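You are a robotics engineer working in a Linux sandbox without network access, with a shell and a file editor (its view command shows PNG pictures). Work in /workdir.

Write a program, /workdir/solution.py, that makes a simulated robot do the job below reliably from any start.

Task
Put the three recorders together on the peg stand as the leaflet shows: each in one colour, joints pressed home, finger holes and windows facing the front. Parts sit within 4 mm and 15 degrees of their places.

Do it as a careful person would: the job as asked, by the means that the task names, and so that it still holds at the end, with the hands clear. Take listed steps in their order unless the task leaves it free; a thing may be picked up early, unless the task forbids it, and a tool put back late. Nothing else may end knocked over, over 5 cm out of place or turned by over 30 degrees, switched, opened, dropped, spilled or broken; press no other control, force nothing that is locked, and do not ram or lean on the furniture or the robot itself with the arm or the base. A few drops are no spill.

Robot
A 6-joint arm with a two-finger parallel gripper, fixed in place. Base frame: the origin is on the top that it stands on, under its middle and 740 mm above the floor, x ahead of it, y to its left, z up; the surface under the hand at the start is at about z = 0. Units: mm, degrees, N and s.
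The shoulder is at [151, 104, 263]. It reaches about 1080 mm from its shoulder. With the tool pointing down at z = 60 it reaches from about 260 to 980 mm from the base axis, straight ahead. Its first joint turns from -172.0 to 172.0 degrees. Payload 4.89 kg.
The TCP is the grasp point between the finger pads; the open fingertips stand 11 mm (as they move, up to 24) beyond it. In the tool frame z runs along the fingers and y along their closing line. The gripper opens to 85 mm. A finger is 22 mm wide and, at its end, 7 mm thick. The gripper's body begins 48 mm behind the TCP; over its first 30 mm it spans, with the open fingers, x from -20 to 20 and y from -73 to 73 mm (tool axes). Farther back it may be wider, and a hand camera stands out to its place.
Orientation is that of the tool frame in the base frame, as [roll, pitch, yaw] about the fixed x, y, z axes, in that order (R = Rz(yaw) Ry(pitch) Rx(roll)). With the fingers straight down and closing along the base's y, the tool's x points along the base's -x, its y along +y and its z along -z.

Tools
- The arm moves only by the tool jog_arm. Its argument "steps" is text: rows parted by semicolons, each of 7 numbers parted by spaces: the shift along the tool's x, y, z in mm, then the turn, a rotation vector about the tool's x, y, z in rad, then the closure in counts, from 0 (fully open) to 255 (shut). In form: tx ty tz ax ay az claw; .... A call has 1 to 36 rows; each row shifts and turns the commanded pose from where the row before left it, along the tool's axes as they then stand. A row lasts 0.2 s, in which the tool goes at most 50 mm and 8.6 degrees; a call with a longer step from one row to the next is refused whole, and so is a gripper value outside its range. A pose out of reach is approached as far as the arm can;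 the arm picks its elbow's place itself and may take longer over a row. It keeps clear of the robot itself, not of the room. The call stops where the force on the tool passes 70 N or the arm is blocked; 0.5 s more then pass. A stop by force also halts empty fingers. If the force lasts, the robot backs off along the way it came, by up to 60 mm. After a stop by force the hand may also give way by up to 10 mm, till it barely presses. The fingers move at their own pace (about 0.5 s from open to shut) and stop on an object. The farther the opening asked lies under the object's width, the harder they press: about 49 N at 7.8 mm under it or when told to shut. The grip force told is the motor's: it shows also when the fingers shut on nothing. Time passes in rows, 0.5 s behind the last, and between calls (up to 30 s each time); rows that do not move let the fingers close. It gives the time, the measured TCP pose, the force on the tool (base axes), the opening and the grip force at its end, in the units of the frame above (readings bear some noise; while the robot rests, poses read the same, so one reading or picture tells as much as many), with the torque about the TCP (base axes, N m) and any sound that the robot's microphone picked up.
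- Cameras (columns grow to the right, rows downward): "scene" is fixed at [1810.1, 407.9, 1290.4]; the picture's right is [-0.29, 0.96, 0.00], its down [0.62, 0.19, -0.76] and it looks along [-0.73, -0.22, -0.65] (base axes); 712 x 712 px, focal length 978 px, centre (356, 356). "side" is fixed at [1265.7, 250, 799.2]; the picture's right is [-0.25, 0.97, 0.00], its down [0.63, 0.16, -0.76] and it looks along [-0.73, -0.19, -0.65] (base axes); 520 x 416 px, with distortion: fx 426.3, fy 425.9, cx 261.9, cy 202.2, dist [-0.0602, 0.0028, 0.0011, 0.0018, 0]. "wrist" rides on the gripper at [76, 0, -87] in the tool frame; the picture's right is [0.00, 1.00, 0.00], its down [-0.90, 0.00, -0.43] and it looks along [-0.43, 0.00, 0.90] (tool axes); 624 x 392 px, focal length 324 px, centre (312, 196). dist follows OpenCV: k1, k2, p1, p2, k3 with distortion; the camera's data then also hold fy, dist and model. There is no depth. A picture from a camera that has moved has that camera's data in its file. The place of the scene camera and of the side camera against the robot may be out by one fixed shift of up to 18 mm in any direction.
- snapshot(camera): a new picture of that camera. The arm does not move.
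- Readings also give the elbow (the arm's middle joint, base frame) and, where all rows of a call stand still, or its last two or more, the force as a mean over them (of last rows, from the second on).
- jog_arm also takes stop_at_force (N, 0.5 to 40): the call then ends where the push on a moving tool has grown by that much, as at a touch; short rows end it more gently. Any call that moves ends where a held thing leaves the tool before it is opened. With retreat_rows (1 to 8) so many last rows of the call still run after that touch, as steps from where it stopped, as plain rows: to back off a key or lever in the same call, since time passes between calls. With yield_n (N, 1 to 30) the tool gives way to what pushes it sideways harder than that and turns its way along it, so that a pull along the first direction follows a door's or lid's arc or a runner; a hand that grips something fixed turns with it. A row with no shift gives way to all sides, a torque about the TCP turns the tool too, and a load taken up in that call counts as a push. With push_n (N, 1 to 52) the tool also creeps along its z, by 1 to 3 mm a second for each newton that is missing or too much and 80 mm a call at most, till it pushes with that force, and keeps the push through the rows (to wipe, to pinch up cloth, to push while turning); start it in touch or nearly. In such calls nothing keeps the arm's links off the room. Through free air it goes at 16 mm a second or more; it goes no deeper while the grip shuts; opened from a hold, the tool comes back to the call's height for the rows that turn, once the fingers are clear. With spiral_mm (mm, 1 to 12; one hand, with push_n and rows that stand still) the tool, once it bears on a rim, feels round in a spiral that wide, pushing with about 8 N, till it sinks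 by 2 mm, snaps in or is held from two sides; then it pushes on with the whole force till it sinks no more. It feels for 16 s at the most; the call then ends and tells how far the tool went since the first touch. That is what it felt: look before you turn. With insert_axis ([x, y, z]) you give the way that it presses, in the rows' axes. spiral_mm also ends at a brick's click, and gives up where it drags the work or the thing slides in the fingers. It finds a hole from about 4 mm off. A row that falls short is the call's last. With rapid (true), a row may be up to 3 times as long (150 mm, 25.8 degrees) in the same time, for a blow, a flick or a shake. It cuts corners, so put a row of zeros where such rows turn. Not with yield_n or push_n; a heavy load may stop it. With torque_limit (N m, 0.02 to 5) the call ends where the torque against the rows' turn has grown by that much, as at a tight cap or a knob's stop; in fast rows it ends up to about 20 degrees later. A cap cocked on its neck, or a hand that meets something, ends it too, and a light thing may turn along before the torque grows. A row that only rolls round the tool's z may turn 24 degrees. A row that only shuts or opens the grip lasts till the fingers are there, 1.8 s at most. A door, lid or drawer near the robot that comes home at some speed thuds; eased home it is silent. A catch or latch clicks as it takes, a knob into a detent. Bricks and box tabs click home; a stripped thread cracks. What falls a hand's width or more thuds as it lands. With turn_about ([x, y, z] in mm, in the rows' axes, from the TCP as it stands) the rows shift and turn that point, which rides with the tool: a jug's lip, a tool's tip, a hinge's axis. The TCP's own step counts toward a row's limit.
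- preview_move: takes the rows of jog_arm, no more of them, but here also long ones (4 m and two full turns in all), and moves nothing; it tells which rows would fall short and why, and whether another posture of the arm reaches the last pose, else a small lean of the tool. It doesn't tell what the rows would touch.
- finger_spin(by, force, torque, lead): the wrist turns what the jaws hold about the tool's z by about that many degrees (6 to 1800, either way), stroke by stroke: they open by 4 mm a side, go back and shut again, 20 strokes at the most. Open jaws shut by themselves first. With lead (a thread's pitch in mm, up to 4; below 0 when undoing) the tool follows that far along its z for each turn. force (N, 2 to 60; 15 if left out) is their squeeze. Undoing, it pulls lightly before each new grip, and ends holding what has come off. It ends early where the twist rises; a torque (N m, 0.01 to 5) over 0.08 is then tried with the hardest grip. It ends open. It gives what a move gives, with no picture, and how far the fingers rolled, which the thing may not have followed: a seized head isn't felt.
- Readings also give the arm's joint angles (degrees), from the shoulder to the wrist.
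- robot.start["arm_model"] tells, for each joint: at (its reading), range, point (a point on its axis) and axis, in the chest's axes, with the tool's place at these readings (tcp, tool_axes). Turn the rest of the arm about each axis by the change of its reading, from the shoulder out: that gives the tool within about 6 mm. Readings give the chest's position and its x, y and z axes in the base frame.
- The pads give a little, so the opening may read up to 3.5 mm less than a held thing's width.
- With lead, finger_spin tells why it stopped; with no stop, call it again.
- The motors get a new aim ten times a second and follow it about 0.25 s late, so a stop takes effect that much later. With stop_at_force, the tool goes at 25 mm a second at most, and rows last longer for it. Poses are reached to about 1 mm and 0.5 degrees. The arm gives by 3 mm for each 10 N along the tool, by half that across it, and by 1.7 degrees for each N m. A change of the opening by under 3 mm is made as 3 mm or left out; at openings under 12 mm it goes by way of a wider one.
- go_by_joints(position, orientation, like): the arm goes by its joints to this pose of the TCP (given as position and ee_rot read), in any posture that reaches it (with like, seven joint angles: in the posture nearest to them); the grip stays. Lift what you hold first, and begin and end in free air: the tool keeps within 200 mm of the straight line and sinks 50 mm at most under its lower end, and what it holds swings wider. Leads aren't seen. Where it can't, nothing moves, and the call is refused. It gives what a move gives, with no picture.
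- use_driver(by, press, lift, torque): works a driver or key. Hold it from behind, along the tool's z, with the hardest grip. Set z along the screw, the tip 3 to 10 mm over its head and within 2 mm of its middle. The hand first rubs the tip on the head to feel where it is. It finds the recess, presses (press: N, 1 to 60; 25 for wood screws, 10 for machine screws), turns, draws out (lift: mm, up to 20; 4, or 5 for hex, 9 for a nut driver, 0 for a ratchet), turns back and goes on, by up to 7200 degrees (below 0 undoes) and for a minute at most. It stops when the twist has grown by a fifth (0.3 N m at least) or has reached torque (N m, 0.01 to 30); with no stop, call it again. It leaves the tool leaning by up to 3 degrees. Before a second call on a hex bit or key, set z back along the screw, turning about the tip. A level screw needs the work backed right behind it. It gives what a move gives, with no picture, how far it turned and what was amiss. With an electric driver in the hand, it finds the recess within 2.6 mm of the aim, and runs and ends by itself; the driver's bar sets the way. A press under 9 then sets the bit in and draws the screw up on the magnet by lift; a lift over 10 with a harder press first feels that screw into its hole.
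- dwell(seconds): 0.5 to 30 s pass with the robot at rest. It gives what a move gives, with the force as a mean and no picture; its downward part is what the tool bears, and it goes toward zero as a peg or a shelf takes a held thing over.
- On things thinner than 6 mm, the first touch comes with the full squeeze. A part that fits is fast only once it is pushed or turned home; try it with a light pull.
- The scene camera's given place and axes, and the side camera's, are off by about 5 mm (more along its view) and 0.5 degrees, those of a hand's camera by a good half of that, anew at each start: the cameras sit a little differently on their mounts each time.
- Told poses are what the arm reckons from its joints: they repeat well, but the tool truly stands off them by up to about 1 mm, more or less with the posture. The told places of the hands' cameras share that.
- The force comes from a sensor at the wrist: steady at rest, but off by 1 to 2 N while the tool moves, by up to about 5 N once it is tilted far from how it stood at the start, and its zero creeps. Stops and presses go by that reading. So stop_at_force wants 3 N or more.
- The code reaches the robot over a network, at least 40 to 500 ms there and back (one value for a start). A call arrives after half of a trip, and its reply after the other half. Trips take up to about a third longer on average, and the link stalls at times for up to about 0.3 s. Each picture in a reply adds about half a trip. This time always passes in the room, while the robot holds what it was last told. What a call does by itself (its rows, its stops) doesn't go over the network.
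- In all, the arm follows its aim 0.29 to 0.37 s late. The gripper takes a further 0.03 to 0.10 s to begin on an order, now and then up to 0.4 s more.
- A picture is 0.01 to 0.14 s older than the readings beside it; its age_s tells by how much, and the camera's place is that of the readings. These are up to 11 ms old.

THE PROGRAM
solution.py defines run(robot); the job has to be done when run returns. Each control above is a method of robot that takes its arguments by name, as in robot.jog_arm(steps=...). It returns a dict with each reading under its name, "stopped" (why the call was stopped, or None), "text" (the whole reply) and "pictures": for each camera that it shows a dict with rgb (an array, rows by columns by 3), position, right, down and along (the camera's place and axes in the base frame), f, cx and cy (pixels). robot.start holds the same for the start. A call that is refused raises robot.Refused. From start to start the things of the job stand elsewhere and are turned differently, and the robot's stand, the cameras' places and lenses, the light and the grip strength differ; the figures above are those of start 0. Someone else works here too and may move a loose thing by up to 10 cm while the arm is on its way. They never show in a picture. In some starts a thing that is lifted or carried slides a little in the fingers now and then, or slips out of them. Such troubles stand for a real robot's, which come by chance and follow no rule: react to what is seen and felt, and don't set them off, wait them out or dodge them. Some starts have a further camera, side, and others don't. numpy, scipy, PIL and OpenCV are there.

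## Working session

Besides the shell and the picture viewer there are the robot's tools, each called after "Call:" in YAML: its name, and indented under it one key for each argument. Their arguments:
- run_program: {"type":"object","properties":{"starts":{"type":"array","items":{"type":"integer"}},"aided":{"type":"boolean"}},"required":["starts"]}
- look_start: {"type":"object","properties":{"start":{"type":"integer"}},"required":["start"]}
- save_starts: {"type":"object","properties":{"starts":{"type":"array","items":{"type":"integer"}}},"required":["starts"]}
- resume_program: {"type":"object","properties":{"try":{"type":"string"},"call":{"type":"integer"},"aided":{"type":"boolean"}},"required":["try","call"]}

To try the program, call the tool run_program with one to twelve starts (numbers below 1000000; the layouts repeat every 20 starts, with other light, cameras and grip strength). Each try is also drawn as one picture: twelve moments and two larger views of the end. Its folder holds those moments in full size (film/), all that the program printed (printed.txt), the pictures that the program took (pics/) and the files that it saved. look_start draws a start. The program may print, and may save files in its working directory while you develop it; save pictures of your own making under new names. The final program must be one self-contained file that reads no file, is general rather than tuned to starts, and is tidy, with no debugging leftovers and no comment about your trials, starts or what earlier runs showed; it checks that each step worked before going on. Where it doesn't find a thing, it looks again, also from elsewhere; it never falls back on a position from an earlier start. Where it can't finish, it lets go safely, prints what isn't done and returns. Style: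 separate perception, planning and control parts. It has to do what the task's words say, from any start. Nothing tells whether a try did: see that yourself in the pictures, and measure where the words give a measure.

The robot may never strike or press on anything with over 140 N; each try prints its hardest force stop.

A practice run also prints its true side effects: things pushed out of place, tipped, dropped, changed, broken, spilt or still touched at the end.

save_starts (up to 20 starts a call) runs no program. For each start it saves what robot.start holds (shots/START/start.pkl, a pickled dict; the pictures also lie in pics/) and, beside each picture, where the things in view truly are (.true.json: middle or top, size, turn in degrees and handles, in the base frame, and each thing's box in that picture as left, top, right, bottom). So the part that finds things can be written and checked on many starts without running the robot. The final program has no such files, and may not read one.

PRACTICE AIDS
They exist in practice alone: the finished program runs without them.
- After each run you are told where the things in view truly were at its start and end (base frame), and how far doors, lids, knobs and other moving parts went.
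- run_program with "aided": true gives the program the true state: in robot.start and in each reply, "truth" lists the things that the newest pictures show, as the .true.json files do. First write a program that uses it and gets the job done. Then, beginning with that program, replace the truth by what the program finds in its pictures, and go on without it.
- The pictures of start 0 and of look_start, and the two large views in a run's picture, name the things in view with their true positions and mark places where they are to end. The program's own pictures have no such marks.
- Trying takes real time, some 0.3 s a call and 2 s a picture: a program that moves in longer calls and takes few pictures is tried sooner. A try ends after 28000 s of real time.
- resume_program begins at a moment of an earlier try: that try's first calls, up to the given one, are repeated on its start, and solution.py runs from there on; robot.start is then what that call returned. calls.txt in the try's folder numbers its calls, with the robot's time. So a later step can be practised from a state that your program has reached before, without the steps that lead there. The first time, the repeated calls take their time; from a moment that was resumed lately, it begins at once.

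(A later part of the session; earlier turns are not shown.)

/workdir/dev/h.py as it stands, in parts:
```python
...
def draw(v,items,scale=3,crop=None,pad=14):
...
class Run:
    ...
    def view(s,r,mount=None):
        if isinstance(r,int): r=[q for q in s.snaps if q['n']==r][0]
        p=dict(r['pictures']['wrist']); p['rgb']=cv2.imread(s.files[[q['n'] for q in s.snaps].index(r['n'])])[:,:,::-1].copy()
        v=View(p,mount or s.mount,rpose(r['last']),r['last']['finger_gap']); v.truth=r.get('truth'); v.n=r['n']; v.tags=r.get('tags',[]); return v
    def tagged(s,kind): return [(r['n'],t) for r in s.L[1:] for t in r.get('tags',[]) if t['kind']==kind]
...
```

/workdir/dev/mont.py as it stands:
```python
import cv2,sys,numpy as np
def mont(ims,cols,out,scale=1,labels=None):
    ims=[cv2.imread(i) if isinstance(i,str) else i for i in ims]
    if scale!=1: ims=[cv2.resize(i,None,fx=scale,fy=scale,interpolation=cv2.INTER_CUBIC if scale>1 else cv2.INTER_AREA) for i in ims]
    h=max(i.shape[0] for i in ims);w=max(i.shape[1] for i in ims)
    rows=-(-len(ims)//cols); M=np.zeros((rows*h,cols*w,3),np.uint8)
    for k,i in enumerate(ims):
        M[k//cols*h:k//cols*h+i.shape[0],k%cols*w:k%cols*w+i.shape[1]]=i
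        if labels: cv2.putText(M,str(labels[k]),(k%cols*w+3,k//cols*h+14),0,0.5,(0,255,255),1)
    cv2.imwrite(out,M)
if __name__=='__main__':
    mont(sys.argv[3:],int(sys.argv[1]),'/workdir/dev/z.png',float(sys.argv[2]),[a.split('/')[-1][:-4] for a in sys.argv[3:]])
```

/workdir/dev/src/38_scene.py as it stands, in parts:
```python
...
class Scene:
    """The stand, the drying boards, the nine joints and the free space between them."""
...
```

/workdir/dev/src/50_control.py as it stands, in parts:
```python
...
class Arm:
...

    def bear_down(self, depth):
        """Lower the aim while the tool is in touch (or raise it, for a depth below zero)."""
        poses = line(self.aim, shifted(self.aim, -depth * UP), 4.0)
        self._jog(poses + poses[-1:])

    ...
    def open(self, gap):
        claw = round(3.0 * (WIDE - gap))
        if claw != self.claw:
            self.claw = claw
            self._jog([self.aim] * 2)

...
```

View /workdir/dev/z.png

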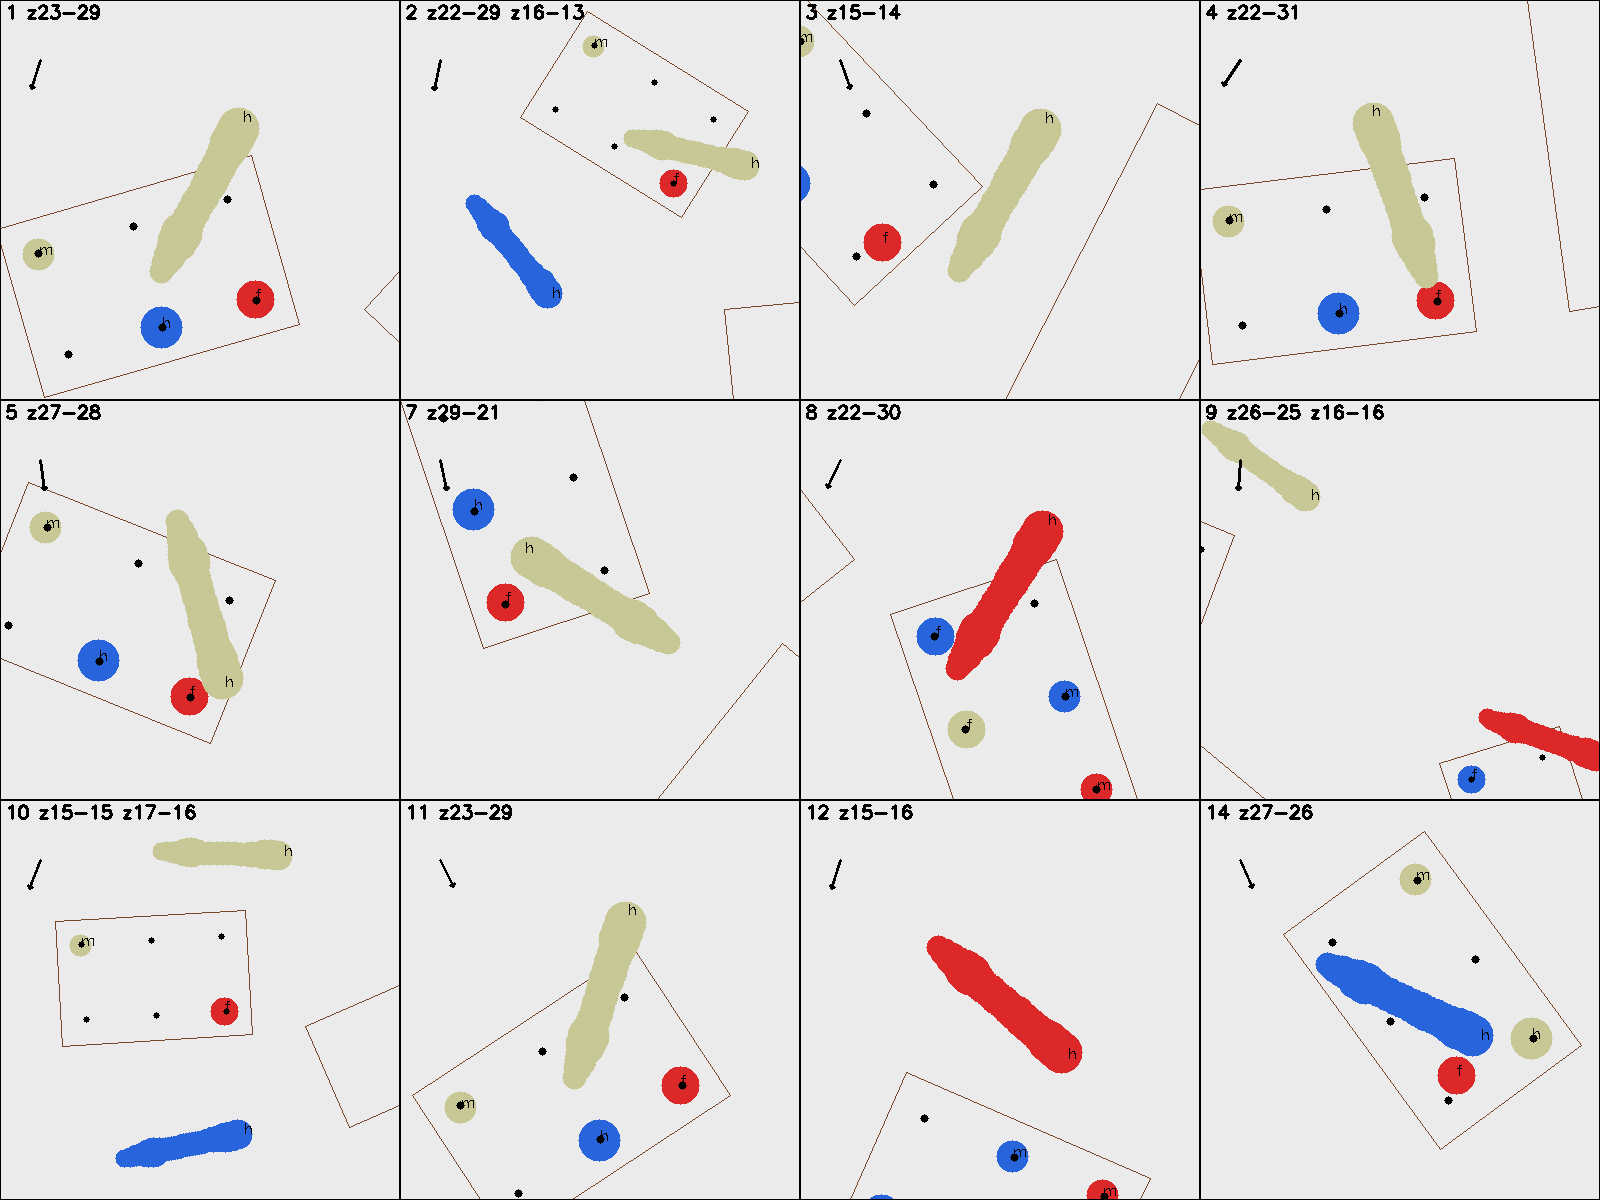

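```bash
cd /workdir && for r in 010_start0 011_start1 011_start3 011_start4 011_start8 011_start10 011_start11; do echo "== $r"; grep -E "held|feel_for|RECOVER" runs/$r/log.txt | sed -e 's/ joint//' -e 's/  */ /g' | cut -c1-170; done
```

```text
== 010_start0
[49 t130] held red foot True s0.87 dots1 [-0.3 0. 1.2] [-0. 1.8 -0.1] ERR[ 0.6 -0.3 0. ] y1 T0 -> ERR[-0.8 0.3 -1.1] y1 T0
[73 t178] held ivory foot True s0.92 dots2 [ 0.1 0.3 -0.6] [-0.1 -1.3 0.9] ERR[0. 0.4 0.1] y1 T1 -> ERR[0.9 0.5 0.7] y-0 T1
[100 t235] held blue foot True s0.83 dots1 [-0.3 0.6 0.8] [-0.4 -0.1 -1.1] ERR[-0.3 0.6 0.2] y-0 T1 -> ERR[ 0.1 0.5 -0.6] y1 T1
[129 t300] held red middle True s0.90 dots3 [-0.2 0.4 0.9] [-0.1 0.1 0.5] ERR[-0.1 0.8 -0.4] y-1 T0 -> ERR[-0.5 0.9 -1.2] y-1 T0
[151 t354] held ivory middle True s0.90 dots3 [-1.4 -0.7 0.5] [ 0.3 -0.6 -1.4] ERR[ 0.4 -0.7 -0.5] y-0 T0 -> ERR[ 0.4 -0. -1.1] y1 T0
[174 t400] held blue middle True s0.48 dots3 [-0.6 -1.1 -0.2] [ 0.4 -0.5 3.9] ERR[-1.1 -0.4 0.6] y-1 T0 -> ERR[-0.6 -0.2 0.8] y-4 T0
[203 t461] held red head True s0.81 dots3 [-0.8 0. 1.4] [-0. -0.4 1.6] ERR[-0. -0.8 0.1] y-1 T0 -> ERR[-0.2 -0.5 -1.3] y-2 T0
[233 t528] held ivory head True s0.90 dots3 [ 0.6 0.3 -2.4] [-0.2 0.5 2.3] ERR[ 1.3 -0.6 0.5] y-1 T0 -> ERR[ 1.2 -0.7 2.8] y-4 T0
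[260 t575] held blue head True s0.44 dots2 [-0.7 0.2 1.2] [ 0. -0.4 0.8] ERR[0.1 0.1 0. ] y-0 T1 -> ERR[-0.2 0.5 -1. ] y-1 T1
== 011_start1
[51 t142] held red foot True s0.93 dots0 [ 0.5 -1.2 1.4] [0. 0.6 3.2] ERR[ 0. -1.2 0. ] y1 T0 -> ERR[-0.8 -0.9 -0.8] y-2 T0
[55 t152] held red foot True s0.96 dots0 [0.5 0.5 0.1] [-0. 0.4 -1.5] ERR[-0.7 -0.2 -1. ] y-2 T2 -> ERR[-0.9 -0.1 -0.7] y-1 T2
[82 t211] held ivory foot True s0.92 dots2 [ 0.8 -0.8 -1.7] [-0. -1.5 -3.5] ERR[ 0.1 -1.3 0.3] y2 T1 -> ERR[ 1.8 -0.1 1.8] y5 T1
[110 t268] held blue foot True s0.91 dots1 [ 0. -0. -0.2] [ 0. 0. -0.2] ERR[ 1.1 -0.1 0.4] y-0 T0 -> ERR[ 1.1 -0.2 0.6] y0 T0
[140 t337] held red middle True s0.90 dots1 [ 0.1 -0.4 1.9] [ 0.1 0.5 -0.8] ERR[-0.6 -1. -0.1] y-0 T1 -> ERR[-1.6 -0.9 -2. ] y1 T1
[171 t399] held ivory middle True s0.86 dots3 [-0.1 0.2 -0.5] [-0.1 -0.4 0.9] ERR[-0.2 -0. 0.1] y0 T1 -> ERR[ 0.2 -0.5 0.5] y-0 T1
[177 t413] feel_for_hole [] None F [-0.2 0.8 0.9] gap23.2 short6.2 the tool's z of: [10.0, -330.0]
stopped in row 1: it sank and bears again, or is held from two sides; the commanded pose is now the measured one
[198 t458] held blue middle True s0.41 dots3 [-3. -0.6 -0.8] [ 0.2 -1.5 2.3] ERR[-0.4 -0.2 0.4] y1 T0 -> ERR[-0.8 0.5 1.1] y-1 T0
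[204 t475] feel_for_hole [] None F [0.2 0.4 1.3] gap22.7 short5.5 the tool's z of: [10.0, -330.0]
stopped in row 1: it sank and bears again, or is held from two sides; the commanded pose is now the measured one
[219 t513] RECOVER <run_path>.Setback: it lies where the hand cannot take it
[223 t525] RECOVER <run_path>.Setback: it is no longer where it was
== 011_start3
[47 t143] held red foot True s0.91 dots3 [-0.3 0.2 0.5] [-0.2 -0.3 -0.2] ERR[ 0.8 0.5 -0.4] y1 T1 -> ERR[ 0.8 0.2 -0.9] y2 T1
[77 t215] held ivory foot True s0.95 dots1 [-0.6 0.6 0. ] [-0. -0.4 -2.3] ERR[-0.5 -0.3 -0.1] y0 T0 -> ERR[-0.4 0.3 -0.3] y3 T0
[105 t290] held blue foot True s0.91 dots1 [-0.4 -0.2 0. ] [ 0. -0.4 -0.2] ERR[ 0. -0.4 0.4] y-1 T1 -> ERR[ 0.3 -0.4 0.3] y-1 T1
[132 t362] held red middle True s0.93 dots3 [-0.6 0.5 0.9] [-0.2 -0. 0.6] ERR[-0.6 0.2 -0.1] y-1 T1 -> ERR[-0.5 -0.4 -1. ] y-1 T1
[156 t427] held ivory middle True s1.00 dots3 [-0.3 -0.8 1.3] [ 0.3 -0.2 -2.5] ERR[ 1. -0.6 0.3] y-1 T0 -> ERR[ 0.7 -0.4 -1. ] y2 T0
[181 t495] held blue middle True s1.00 dots3 [0.5 0.1 1.1] [-0. -0. 0.1] ERR[-0.3 -0.6 0.2] y0 T0 -> ERR[-0. -0.1 -0.9] y0 T0
[199 t542] RECOVER <run_path>.Setback: it lies where the hand cannot take it
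[206 t565] RECOVER <run_path>.Setback: it lies where the hand cannot take it
[213 t587] RECOVER <run_path>.Setback: it lies where the hand cannot take it
[220 t610] RECOVER <run_path>.Setback: it lies where the hand cannot take it
[227 t634] RECOVER <run_path>.Setback: it lies where the hand cannot take it
[234 t657] RECOVER <run_path>.Setback: it lies where the hand cannot take it
[250 t699] held red head True s0.85 dots3 [ 0.6 -0.2 -0.9] [ 0. 0.4 -2.6] ERR[ 0.3 0.2 -0.5] y0 T1 -> ERR[0.3 0.4 0.4] y3 T1
[267 t732] RECOVER <run_path>.Setback: it lies where the hand cannot take it
[270 t737] RECOVER <run_path>.Setback: it lies where the hand cannot take it
[273 t741] RECOVER <run_path>.Setback: it lies where the hand cannot take it
[276 t745] RECOVER <run_path>.Setback: it lies where the hand cannot take it
[279 t750] RECOVER <run_path>.Setback: it lies where the hand cannot take it
[282 t754] RECOVER <run_path>.Setback: it lies where the hand cannot take it
[298 t794] held blue head True s0.91 dots3 [ 0.8 -0.2 -1. ] [0.2 0.4 0.5] ERR[-0.2 0.1 0.6] y-1 T0 -> ERR[-0.1 0.4 1.7] y-1 T0
== 011_start4
[58 t153] held red foot True s0.86 dots0 [-1.6 0.2 5.7] [0.1 1.8 0.4] ERR[-0.3 0.6 -0.7] y1 T0 -> ERR[-4.7 4.1 -4.4] y1 T0
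[64 t167] held red foot True s0.87 dots0 [ 0.9 -0.1 -0.8] [-0. 2.9 -0.3] ERR[-5.4 3.7 -4.4] y1 T2 -> ERR[-5.7 3.9 -4.3] y2 T2
[123 t279] RECOVER <run_path>.Setback: the hand met something on its way down
[150 t347] RECOVER <run_path>.Setback: the hand met something on its way down
[174 t411] RECOVER <run_path>.Setback: the hand met something on its way down
[202 t477] held ivory foot True s0.89 dots1 [ 0.5 -0.1 -1.2] [ 0. -0.9 0.5] ERR[-0.7 -0.6 -0.1] y1 T0 -> ERR[ 0.2 -0.6 1. ] y1 T0
[243 t584] held blue foot True s0.96 dots1 [ 0.2 -0.4 0.5] [-0. 0.4 -0.3] ERR[ 0.6 -0.2 0.1] y-3 T0 -> ERR[ 0.1 -0.2 -0.4] y-3 T0
[270 t646] held red middle True s0.86 dots2 [-2.3 0.4 3.3] [-0.2 0. 5.1] ERR[-0.2 -0.7 -0.4] y-2 T0 -> ERR[-1.7 1.1 -3.7] y-7 T0
[287 t687] RECOVER <run_path>.Setback: it is no longer where it was
[334 t804] held ivory middle True s0.96 dots3 [-0.7 -0.6 -1.4] [ 0.3 -0.3 0.3] ERR[-0.8 -0.6 0.4] y1 T1 -> ERR[-0.6 -0.3 1.8] y0 T1
[340 t830] feel_for_hole [] None F [ 6.4 -1.1 7.7] gap22.8 short5.6 1, 669.0]
[368 t907] held blue middle False s0.17 dots3 [0. 0. 0.] [0. 0. 0.] ERR[ 0.2 0.1 -1. ] y-0 T0 -> ERR[ 0.2 0.1 -1. ] y-0 T0
[392 t953] RECOVER <run_path>.Setback: it is no longer where it was
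== 011_start8
[49 t136] held red foot True s0.86 dots1 [ 0.2 -0.1 0.4] [-0. 0.5 -0.4] ERR[-0.2 -0.2 -0.7] y1 T0 -> ERR[-0.3 -0.3 -1.1] y1 T0
[73 t188] held ivory foot True s0.91 dots3 [0.1 0.1 0.4] [-0.1 0.2 -0.8] ERR[-0.7 -0.3 -0.5] y-1 T0 -> ERR[-0.7 -0.4 -0.8] y0 T0
[101 t248] held blue foot True s0.96 dots2 [-1.1 0. -0.5] [-0. -0.5 -0.9] ERR[-0.7 -0.2 -0.3] y-1 T0 -> ERR[ 0.1 0.2 -0. ] y-0 T0
[128 t308] held red middle True s0.90 dots3 [-0.2 -0.3 0.3] [ 0.1 -0.2 -1.2] ERR[-0.4 -0.6 -0.5] y-1 T0 -> ERR[-0.4 -0.4 -0.8] y0 T0
[159 t381] held ivory middle True s1.00 dots3 [-0.9 -0.3 0.8] [ 0.1 -0.3 -2.8] ERR[ 0.2 -0.3 -0.4] y-0 T0 -> ERR[-0.4 -0.4 -1.2] y3 T0
[186 t446] held blue middle True s1.00 dots3 [-0.5 -1.5 1.1] [ 0.5 -0.2 -1. ] ERR[ 0.1 -1.2 0.2] y0 T0 -> ERR[-0.4 -0.7 -0.9] y1 T0
[200 t483] RECOVER <run_path>.Setback: it is no longer where it was
== 011_start10
[62 t184] RECOVER <run_path>.Setback: its holes do not show
[95 t259] held red foot True s0.84 dots0 [-0.1 -0.9 1.2] [-0. 0.6 -2.4] ERR[-0.4 -0.5 -0.1] y1 T0 -> ERR[-1.3 -0.4 -1.2] y3 T0
[99 t268] held red foot True s0.88 dots0 [0.1 0.1 0.1] [-0. 0.6 0.2] ERR[-1.7 -0.3 -0.9] y2 T1 -> ERR[-2. -0.4 -1. ] y2 T1
[132 t356] RECOVER <run_path>.Setback: its holes do not show
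[167 t450] held ivory foot True s0.90 dots1 [ 0.2 0.1 -0.5] [-0.2 -0.3 0.3] ERR[-0.7 1.1 0.8] y1 T1 -> ERR[-0.7 1.5 1.3] y1 T1
[207 t566] RECOVER <run_path>.Setback: its holes do not show
[247 t690] RECOVER <run_path>.Setback: its holes do not show
[284 t800] RECOVER <run_path>.Setback: its holes do not show
[322 t914] RECOVER <run_path>.Setback: its holes do not show
[361 t1033] RECOVER <run_path>.Setback: its holes do not show
[404 t1168] RECOVER <run_path>.Setback: its holes do not show
[423 t1212] held red middle True s0.93 dots1 [-0.9 0.9 2.7] [0. 0. 1.8] ERR[-1.2 0.8 -0.2] y-4 T0 -> ERR[-0.4 -0.4 -2.6] y-6 T0
[451 t1273] held ivory middle True s0.87 dots3 [-0.3 -1.2 -1.1] [ 0.5 -0.4 -0.8] ERR[-0.3 -0.2 -0.5] y-2 T0 -> ERR[-0.2 0.3 0.5] y-1 T0
[466 t1311] RECOVER <run_path>.Setback: it is no longer where it was
== 011_start11
[52 t142] held red foot True s0.89 dots3 [-1.1 -0.1 0.4] [ 0.1 -0.1 -0.5] ERR[ 0.2 0.8 -0.2] y1 T1 -> ERR[ 0.2 -0.2 -0.6] y1 T1
[80 t195] held ivory foot True s0.83 dots1 [-0.1 0.1 -0.2] [-0. -0.1 -0.9] ERR[ 0.2 -0.5 -0.7] y-2 T0 -> ERR[ 0.2 -0.5 -0.5] y-1 T0
[110 t258] held blue foot True s0.89 dots0 [0.2 0.3 1.1] [-0. -0.1 -0.3] ERR[ 0.5 -0.3 -0.2] y1 T0 -> ERR[-0.4 -0.3 -1. ] y1 T0
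[116 t273] held blue foot True s0.89 dots0 [-0. -0.1 -0.1] [ 0. -0. 0.] ERR[-0.2 -0.6 -0.2] y1 T1 -> ERR[-0.1 -0.7 -0.1] y1 T1
[144 t336] held red middle True s0.95 dots3 [-1. 0.7 0.3] [-0.3 -0.3 -0. ] ERR[-0.9 -0.3 0.3] y-1 T1 -> ERR[-0.6 -0.8 -0. ] y-1 T1
[172 t386] held ivory middle True s0.76 dots3 [-0.4 -0.9 0.1] [ 0.3 -0.2 -0.5] ERR[ 0.3 -0. -0.1] y-1 T0 -> ERR[-0.1 -0.1 -0.2] y-0 T0
[201 t448] held blue middle True s0.54 dots3 [-0.3 -1. -0.3] [ 0.4 -0.4 -2.4] ERR[0.7 0. 0.6] y-0 T0 -> ERR[0.3 0.4 0.9] y2 T0
[233 t526] held ivory head False s0.38 dots0 [0. 0. 0.] [0. 0. 0.] ERR[-4.6 -2.3 0.5] y-1 T1 -> ERR[-4.6 -2.3 0.5] y-1 T1
[252 t572] held red head True s0.89 dots3 [-0.2 0. -0.7] [ 0. -0.1 3.3] ERR[ 0.4 0.4 -0. ] y-0 T0 -> ERR[0.4 0.4 0.7] y-4 T0
[283 t634] held ivory head True s0.65 dots3 [ 0.4 -0.2 -0.9] [ 0.1 0.4 -0.2] ERR[-0.6 0.2 -0.4] y1 T0 -> ERR[-0.7 0.2 0.5] y1 T0
[298 t666] RECOVER <run_path>.Setback: it is no longer where it was
[313 t706] RECOVER <run_path>.Setback: it is no longer where it was
[321 t724] RECOVER <run_path>.Setback: the arm fell short of its aim
[329 t743] RECOVER <run_path>.Setback: the arm fell short of its aim
[337 t762] RECOVER <run_path>.Setback: the arm fell short of its aim
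[345 t781] RECOVER <run_path>.Setback: the arm fell short of its aim
```

```bash
cd /workdir && for r in 011_start3 011_start10; do echo "== $r"; grep -E "lower|bear_down|mounted" runs/$r/log.txt | grep -v "6\.\] False" | sed -e 's/ joint//' -e 's/  */ /g' -e 's/bear_down/bd/' -e 's/None //' -e 's/^\[[0-9]* t[0-9]*\]//' | cut -c1-100 | tr '\n' ';' | sed 's/mounted/\nM/g'; done
```

```text
== 011_start3
 lower [22. 4.] True F [ 0.5 -0.4 1.5] gap26.7 short70.0 ; lower [70. 25.] False F [-3.4 1.2 16.8] gap26.7 short7.6 ; bd [3.] F [-2.7 1. 16.9] gap26.7 short4.3 ; bd [3.] F [-2.5 1. 17.1] gap26.7 short1.3 ; bd [3.] F [-3.8 1.7 20.1] gap26.7 short-0.5 ; bd [-6.1] F [0.6 1.3 7.7] gap26.7 short-0.5 ; bd [-1.8] F [2.5 1.8 2.3] gap26.7 short-0.5 ; 
M red foot [ 0.5 -0.4 -0.5] turn 0.2 s0.95 ERR[-0.6 0.5 0. ] y1 T0; lower [22. 4.] True F [-0.7 0.4 0.7] gap27.6 short70.6 ; lower [70.6 25. ] False F [-3.6 2.1 16.2] gap27.6 short5.8 ; bd [3.] F [-2.2 1.4 16.1] gap27.6 short3.4 ; bd [3.] F [-2. 2.8 16.7] gap27.6 short-0.2 ; bd [3.] F [-7.1 -1.7 26.3] gap27.6 short-0.3 ; bd [-8.2] F [3.4 0.8 3. ] gap27.6 short-0.3 ; 
M ivory foot [0.5 0.2 0.3] turn -1.5 s0.97 ERR[-0.2 0.6 0. ] y3 T0; lower [22. 4.] True F [-0.1 0.3 1.3] gap27.6 short70.4 ; lower [70.4 25. ] False F [-2.5 -0.4 10. ] gap27.6 short3.1 ; bd [3.] F [-1.9 0.2 10. ] gap27.6 short0.4 ; bd [3.] F [-3.9 -0.9 17.9] gap27.6 short0.2 ; bd [3.] F [-6.6 -2. 27.2] gap27.6 short0.2 ; bd [-8.3] F [0. 0.6 3.7] gap27.6 short0.1 ; 
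M blue foot [0.4 0.1 0.3] turn 2.6 s0.95 ERR[-0.9 0.7 0. ] y-1 T0; lower [35. 4.] True F [-0.3 -1.8 0.7] gap22.8 short9.9 ; lower [ 9.9 25. ] False F [-1. -2.3 9.9] gap22.8 short4.2 ; bd [3.] F [-1.1 -2.3 14.8] gap22.8 short3.3 ; bd [3.] F [-1.5 -2.7 11.4] gap22.8 short-1.1 snap ; bd [-3.1] F [-0.2 -2.7 5.5] gap22.8 short-1.1 ; bd [-1.1] F [ 0.1 -2.2 2.7] gap22.8 short-1.1 ; 
M red middle [-0.5 -1.7 -0.6] turn 1.3 s0.92 ERR[-0.6 0.4 0. ] y-1 T0; lower [35. 4.] True F [-0.2 -0.1 0.9] gap23.1 short10.4 ; lower [10.4 25. ] False F [-1.4 -2. 10.7] gap23.1 short4.3 ; bd [3.] F [-2.4 -1. 15. ] gap23.1 short3.7 ; bd [3.] F [-3.2 -2.4 21.5] gap23.1 short2.7 ; bd [3.] F [-2.5 -0.9 19.5] gap23.1 short-1.5 snap ; bd [-5.9] F [-0.5 -0.9 2.8] gap23.1 short-1.5 ; 
M ivory middle [-0. -0.4 0.2] turn -1.8 s0.96 ERR[-0.3 0.6 0. ] y2 T0; lower [35. 4.] True F [0. 0.1 1.2] gap23.1 short10.3 ; lower [10.3 25. ] False F [-0.1 0.5 10.5] gap23.1 short4.0 ; bd [3.] F [-1.1 0.1 15.7] gap23.1 short3.1 ; bd [3.] F [-0.4 -0.9 11.9] gap23.1 short-1.4 snap ; bd [-3.5] F [ 0.7 -0.2 3. ] gap23.1 short-1.4 ; 
M blue middle [0.3 0.4 0.8] turn 0.2 s0.92 ERR[ 0.1 -0.3 0. ] y0 T0; lower [22. 4.] True F [-0.2 0.2 1.7] gap30.3 short12.8 ; lower [12.8 25. ] False F [-0.9 -0.1 14.8] gap30.3 short6.2 ; bd [3.] F [-0.7 0.5 19.8] gap30.9 short5.7 ; bd [3.] F [-0.7 0.5 24.1] gap30.9 short5.3 ; bd [3.] F [-1.1 0.4 29.6] gap31.2 short4.6 ; bd [3.] F [-0.3 0.1 25.9] gap31.5 short-0.2 snap ; bd [-8.2] F [0. 0.1 9.4] gap30.3 short0.1 ; bd [-2.5] F [ 0.5 -0.2 4.1] gap30.9 short0.3 ; 
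M red head [1. 0.6 0.6] turn -2.7 s0.92 ERR[-0.6 0.4 0. ] y2 T0; lower [22. 4.] True F [-0.2 -0.4 1.5] gap30.3 short12.5 ; lower [12.5 25. ] False F [ 0.1 -0.3 14.3] gap30.3 short5.6 ; bd [3.] F [-0.8 -0.1 18.8] gap30.3 short5.0 ; bd [3.] F [-0.7 -0.2 17.4] gap30.9 short0.8 snap ; bd [-5.3] F [0.3 0.1 5.8] gap30.3 short0.9 ; bd [-1.3] F [0.5 0.1 0.8] gap30.3 short1.0 ; 
M blue head [0.3 1.5 2. ] turn 1.2 s0.92 ERR[0.1 0.7 0. ] y-1 T0;== 011_start10
 lower [22. 4.] True F [ 1.3 -0.4 1.3] gap27.6 short68.8 ; lower [68.8 25. ] False F [-7.6 2.6 19. ] gap27.6 short8.0 ; bd [3.] F [-7.4 3.6 19.1] gap27.6 short5.1 ; bd [3.] F [-7.2 3.3 19.4] gap27.6 short2.0 ; bd [3.] F [-7.7 3.4 20.1] gap27.6 short-0.6 ; bd [-6.2] F [-3.5 -0.7 4.8] gap27.6 short-0.7 ; 
M red foot [-1.8 -1. -1.7] turn -5.7 s0.80 ERR[-0.3 1.4 0. ] y3 T2; lower [22. 4.] True F [ 1.1 0.3 -1.5] gap26.8 short71.5 ; lower [71.5 25. ] False F [ 2.1 5.8 16.8] gap26.8 short6.8 ; bd [3.] F [ 0.4 7.9 16.9] gap26.8 short3.4 ; bd [3.] F [ 1.3 6.1 17.4] gap26.8 short1.3 ; bd [3.] F [-3.3 7.3 25.8] gap26.8 short1.3 ; bd [-8.1] F [1.2 4.5 5.7] gap26.8 short1.3 ; bd [-1.1] F [1.8 3.5 3. ] gap26.8 short1.3 ; 
M ivory foot [1.9 0.6 1.9] turn -2.7 s0.89 ERR[-0.3 1.5 0. ] y0 T0; lower [35. 4.] True F [ 1.2 -0.1 0.3] gap22.8 short8.2 ; lower [ 8.2 25. ] False F [1.9 0.2 5.7] gap22.8 short3.3 ; bd [3.] F [ 1.8 0.9 10.5] gap22.8 short2.2 ; bd [3.] F [ 1.4 1.2 14.8] gap22.8 short1.3 ; bd [3.] F [ 0.9 -0.6 12.3] gap22.8 short-2.9 snap ; bd [-3.5] F [ 0.8 -0.6 6.5] gap22.8 short-2.9 ; bd [-1.5] F [ 0.8 -0.6 2.9] gap22.8 short-2.9 ; 
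M red middle [-3.5 -1.2 -2.1] turn 1.5 s0.78 ERR[-0.5 1.4 0. ] y-7 T0; lower [35. 4.] True F [ 0.7 -1.1 0.8] gap23.2 short12.1 ; lower [12.1 25. ] False F [-1. -0.1 13.5] gap23.2 short5.6 ; bd [3.] F [ 0.3 1.8 17.8] gap23.2 short5.0 ; bd [3.] F [ 0.5 0.7 14.7] gap23.2 short1.2 snap ; bd [-4.6] F [ 1.6 -0.2 5.3] gap23.2 short1.2 ; bd [-1.3] F [ 1.7 -0.3 3. ] gap23.2 short1.2 ; 
M ivory middle [-0.6 -0.2 0.7] turn -1.3 s0.79 ERR[-0.3 1.5 0. ] y-2 T0;
```

```bash
cd /workdir && grep -B2 -A3 feel_for runs/011_start1/log.txt runs/011_start4/log.txt | cut -d' ' -f3- | sed 's/  */ /g' | cut -c1-120; grep -h "4\.\] True" runs/01[01]*/log.txt | sed 's/.*short//' | tr '\n' ' '; echo; grep -h -E "sight .*(tilt[89][0-9]|None)" runs/011_start{1,3,4,8,10,11}/log.txt | sed -e 's/ joint//' -e 's/  */ /g' | cut -c1-130 | awk 'NR<8 || /None/'; sed -n '/t49[0-9]\]/,/t54[0-9]\]/p' runs/011_start11/log.txt | sed -e 's/ joint//' -e 's/  */ /g' | cut -c1-150 | head -20
```

```text
held ivory middle joint True s0.86 dots3 [-0.1 0.2 -0.5] [-0.1 -0.4 0.9] ERR[-0.2 -0. 0.1] y0 T1 -> ERR[ 0.2 -0.5 0.5] y
 lower [35. 4.] True F [-0.1 0.7 -0.1] gap23.2 short13.3 
 feel_for_hole [] None F [-0.2 0.8 0.9] gap23.2 short6.2 the tool's z of: [10.0, -330.0]
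went since the first touch: [-1.0, -0.2, -5.1]
[-0.1, 0.0, 263.0]
[[1.0, 0.0, 0.0], [0.0, 1.0, 0.0], [0.0, 0.0, 1.0]]
--
held blue middle joint True s0.41 dots3 [-3. -0.6 -0.8] [ 0.2 -1.5 2.3] ERR[-0.4 -0.2 0.4] y1 T0 -> ERR[-0.8 0.5 1.1] y-
 lower [35. 4.] True F [0.5 0.3 0.9] gap22.7 short28.9 
 feel_for_hole [] None F [0.2 0.4 1.3] gap22.7 short5.5 the tool's z of: [10.0, -330.0]
went since the first touch: [-1.8, 4.5, -23.2]
[-0.1, 0.0, 263.0]
[[1.0, 0.0, 0.0], [0.0, 1.0, 0.0], [0.0, 0.0, 1.0]]
--
held ivory middle joint True s0.96 dots3 [-0.7 -0.6 -1.4] [ 0.3 -0.3 0.3] ERR[-0.8 -0.6 0.4] y1 T1 -> ERR[-0.6 -0.3 1.8]
 lower [35. 4.] True F [0.2 0.3 0.9] gap23.2 short13.6 
 feel_for_hole [] None F [ 6.4 -1.1 7.7] gap22.8 short5.6 1, 669.0]
a turn about the tool's z of: [330.0, -20.0]
went since the first touch: [-3.6, -1.3, -6.2]
[0.0, 0.0, 263.1]
68.8   71.1   70.1   10.5   10.5   11.6   11.1   14.3   11.1   70.9   72.1   71.4   10.0   13.3   28.9   68.8   71.5   8.2   12.1   70.0   70.1   70.3   11.1   10.4   10.3   12.3   12.5   70.0   70.6   70.4   9.9   10.4   10.3   12.8   12.5   70.5   71.9   69.9   8.8   13.6   10.7   69.6   70.2   70.8   10.7   10.5   7.6   
[216 t504] sight ivory head [ 605.3 -177.9 25.2] yaw-119 tilt87.7 s0.77 False ERR[ 0.4 -0.9 1.7] y74 T87
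[219 t513] sight ivory head [ 606.7 -174.8 25.6] yaw-119 tilt87.4 s0.96 False ERR[1.3 1.3 2.6] y74 T87
[223 t525] sight ivory head None s0.77 False 
[196 t531] sight ivory head [703.8 193.5 16.9] yaw58 tilt90.7 s0.84 False ERR[-0.6 0.6 1.2] y-92 T90
[199 t542] sight ivory head [705. 196.1 19.3] yaw54 tilt91.9 s0.93 False ERR[0.1 2.2 2.2] y-96 T90
[203 t554] sight ivory head [703.6 193.4 16.8] yaw59 tilt90.3 s0.80 False ERR[-0.8 0.5 1.4] y-91 T90
[206 t565] sight ivory head [704.7 195.3 18. ] yaw55 tilt91.1 s0.90 False ERR[0.1 2. 1.9] y-95 T90
[287 t687] sight ivory middle None s0.67 True 
[392 t953] sight ivory head None s0.37 False 
[200 t483] sight red head None s0.46 False 
[466 t1311] sight ivory head None s0.85 False 
[298 t666] sight blue head None s0.00 True 
[313 t706] sight blue head None s0.43 False 
[221 t499] sight ivory head [561.5 210.6 24.5] yaw-109 tilt87.4 s0.96 False ERR[-0.3 -0.5 1.4] y71 T86
[223 t501] sight ivory head [561.4 210.9 24.9] yaw-108 tilt87.9 s0.93 False ERR[-0.4 -0.4 1.2] y72 T86
[228 t508] lower [45. 6.] False F [-0.4 -0.2 0.3] gap46.0 [ 0. 0.8 -0.1] 
[229 t514] shut [] None F [-0.2 -0.2 4.2] gap31.5 [0.5 1.1 1.6] 
[230 t516] parking [533.2 339.1 0. ] yaw-150 tilt0.0 0.0s
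[233 t526] held ivory head False s0.38 dots0 [0. 0. 0.] [0. 0. 0.] ERR[-4.6 -2.3 0.5] y-1 T1 -> ERR[-4.6 -2.3 0.5] y-1 T1
[236 t532] lower [30. 3.5] True F [2.1 2.3 3.9] gap31.2 short-219.3 
[241 t547] sight red head [ 843. -132.7 12.2] yaw62 tilt0.0 s0.86 True ERR[1. 0.3 0.2] y0 T0
```

```bash
cd /workdir && export OMP_NUM_THREADS=1 OPENBLAS_NUM_THREADS=1 && cat > dev/a.py <<'E'
exec(open('/workdir/dev/h.py').read())
ims=[];lab=[]
for name,ns in (('011_start1',(198,171,51)),('011_start4',(368,58,270)),('010_start0',(260,233)),('011_start11',(233,))):
    R=Run(name); H=dict(R.tagged('held'))
    for n in ns:
        v=R.view(n); t=H[n]; p=Scene().parts[t['part']]
        ims.append(draw(v,[(p.shape.rings,v.tool@t['guess'])],scale=2)[100:700,330:920]); lab.append(f'{name} {n}')
mont(ims,3,'dev/z.png',0.8,lab)
E
python dev/a.py
```

```text
(no output)
```

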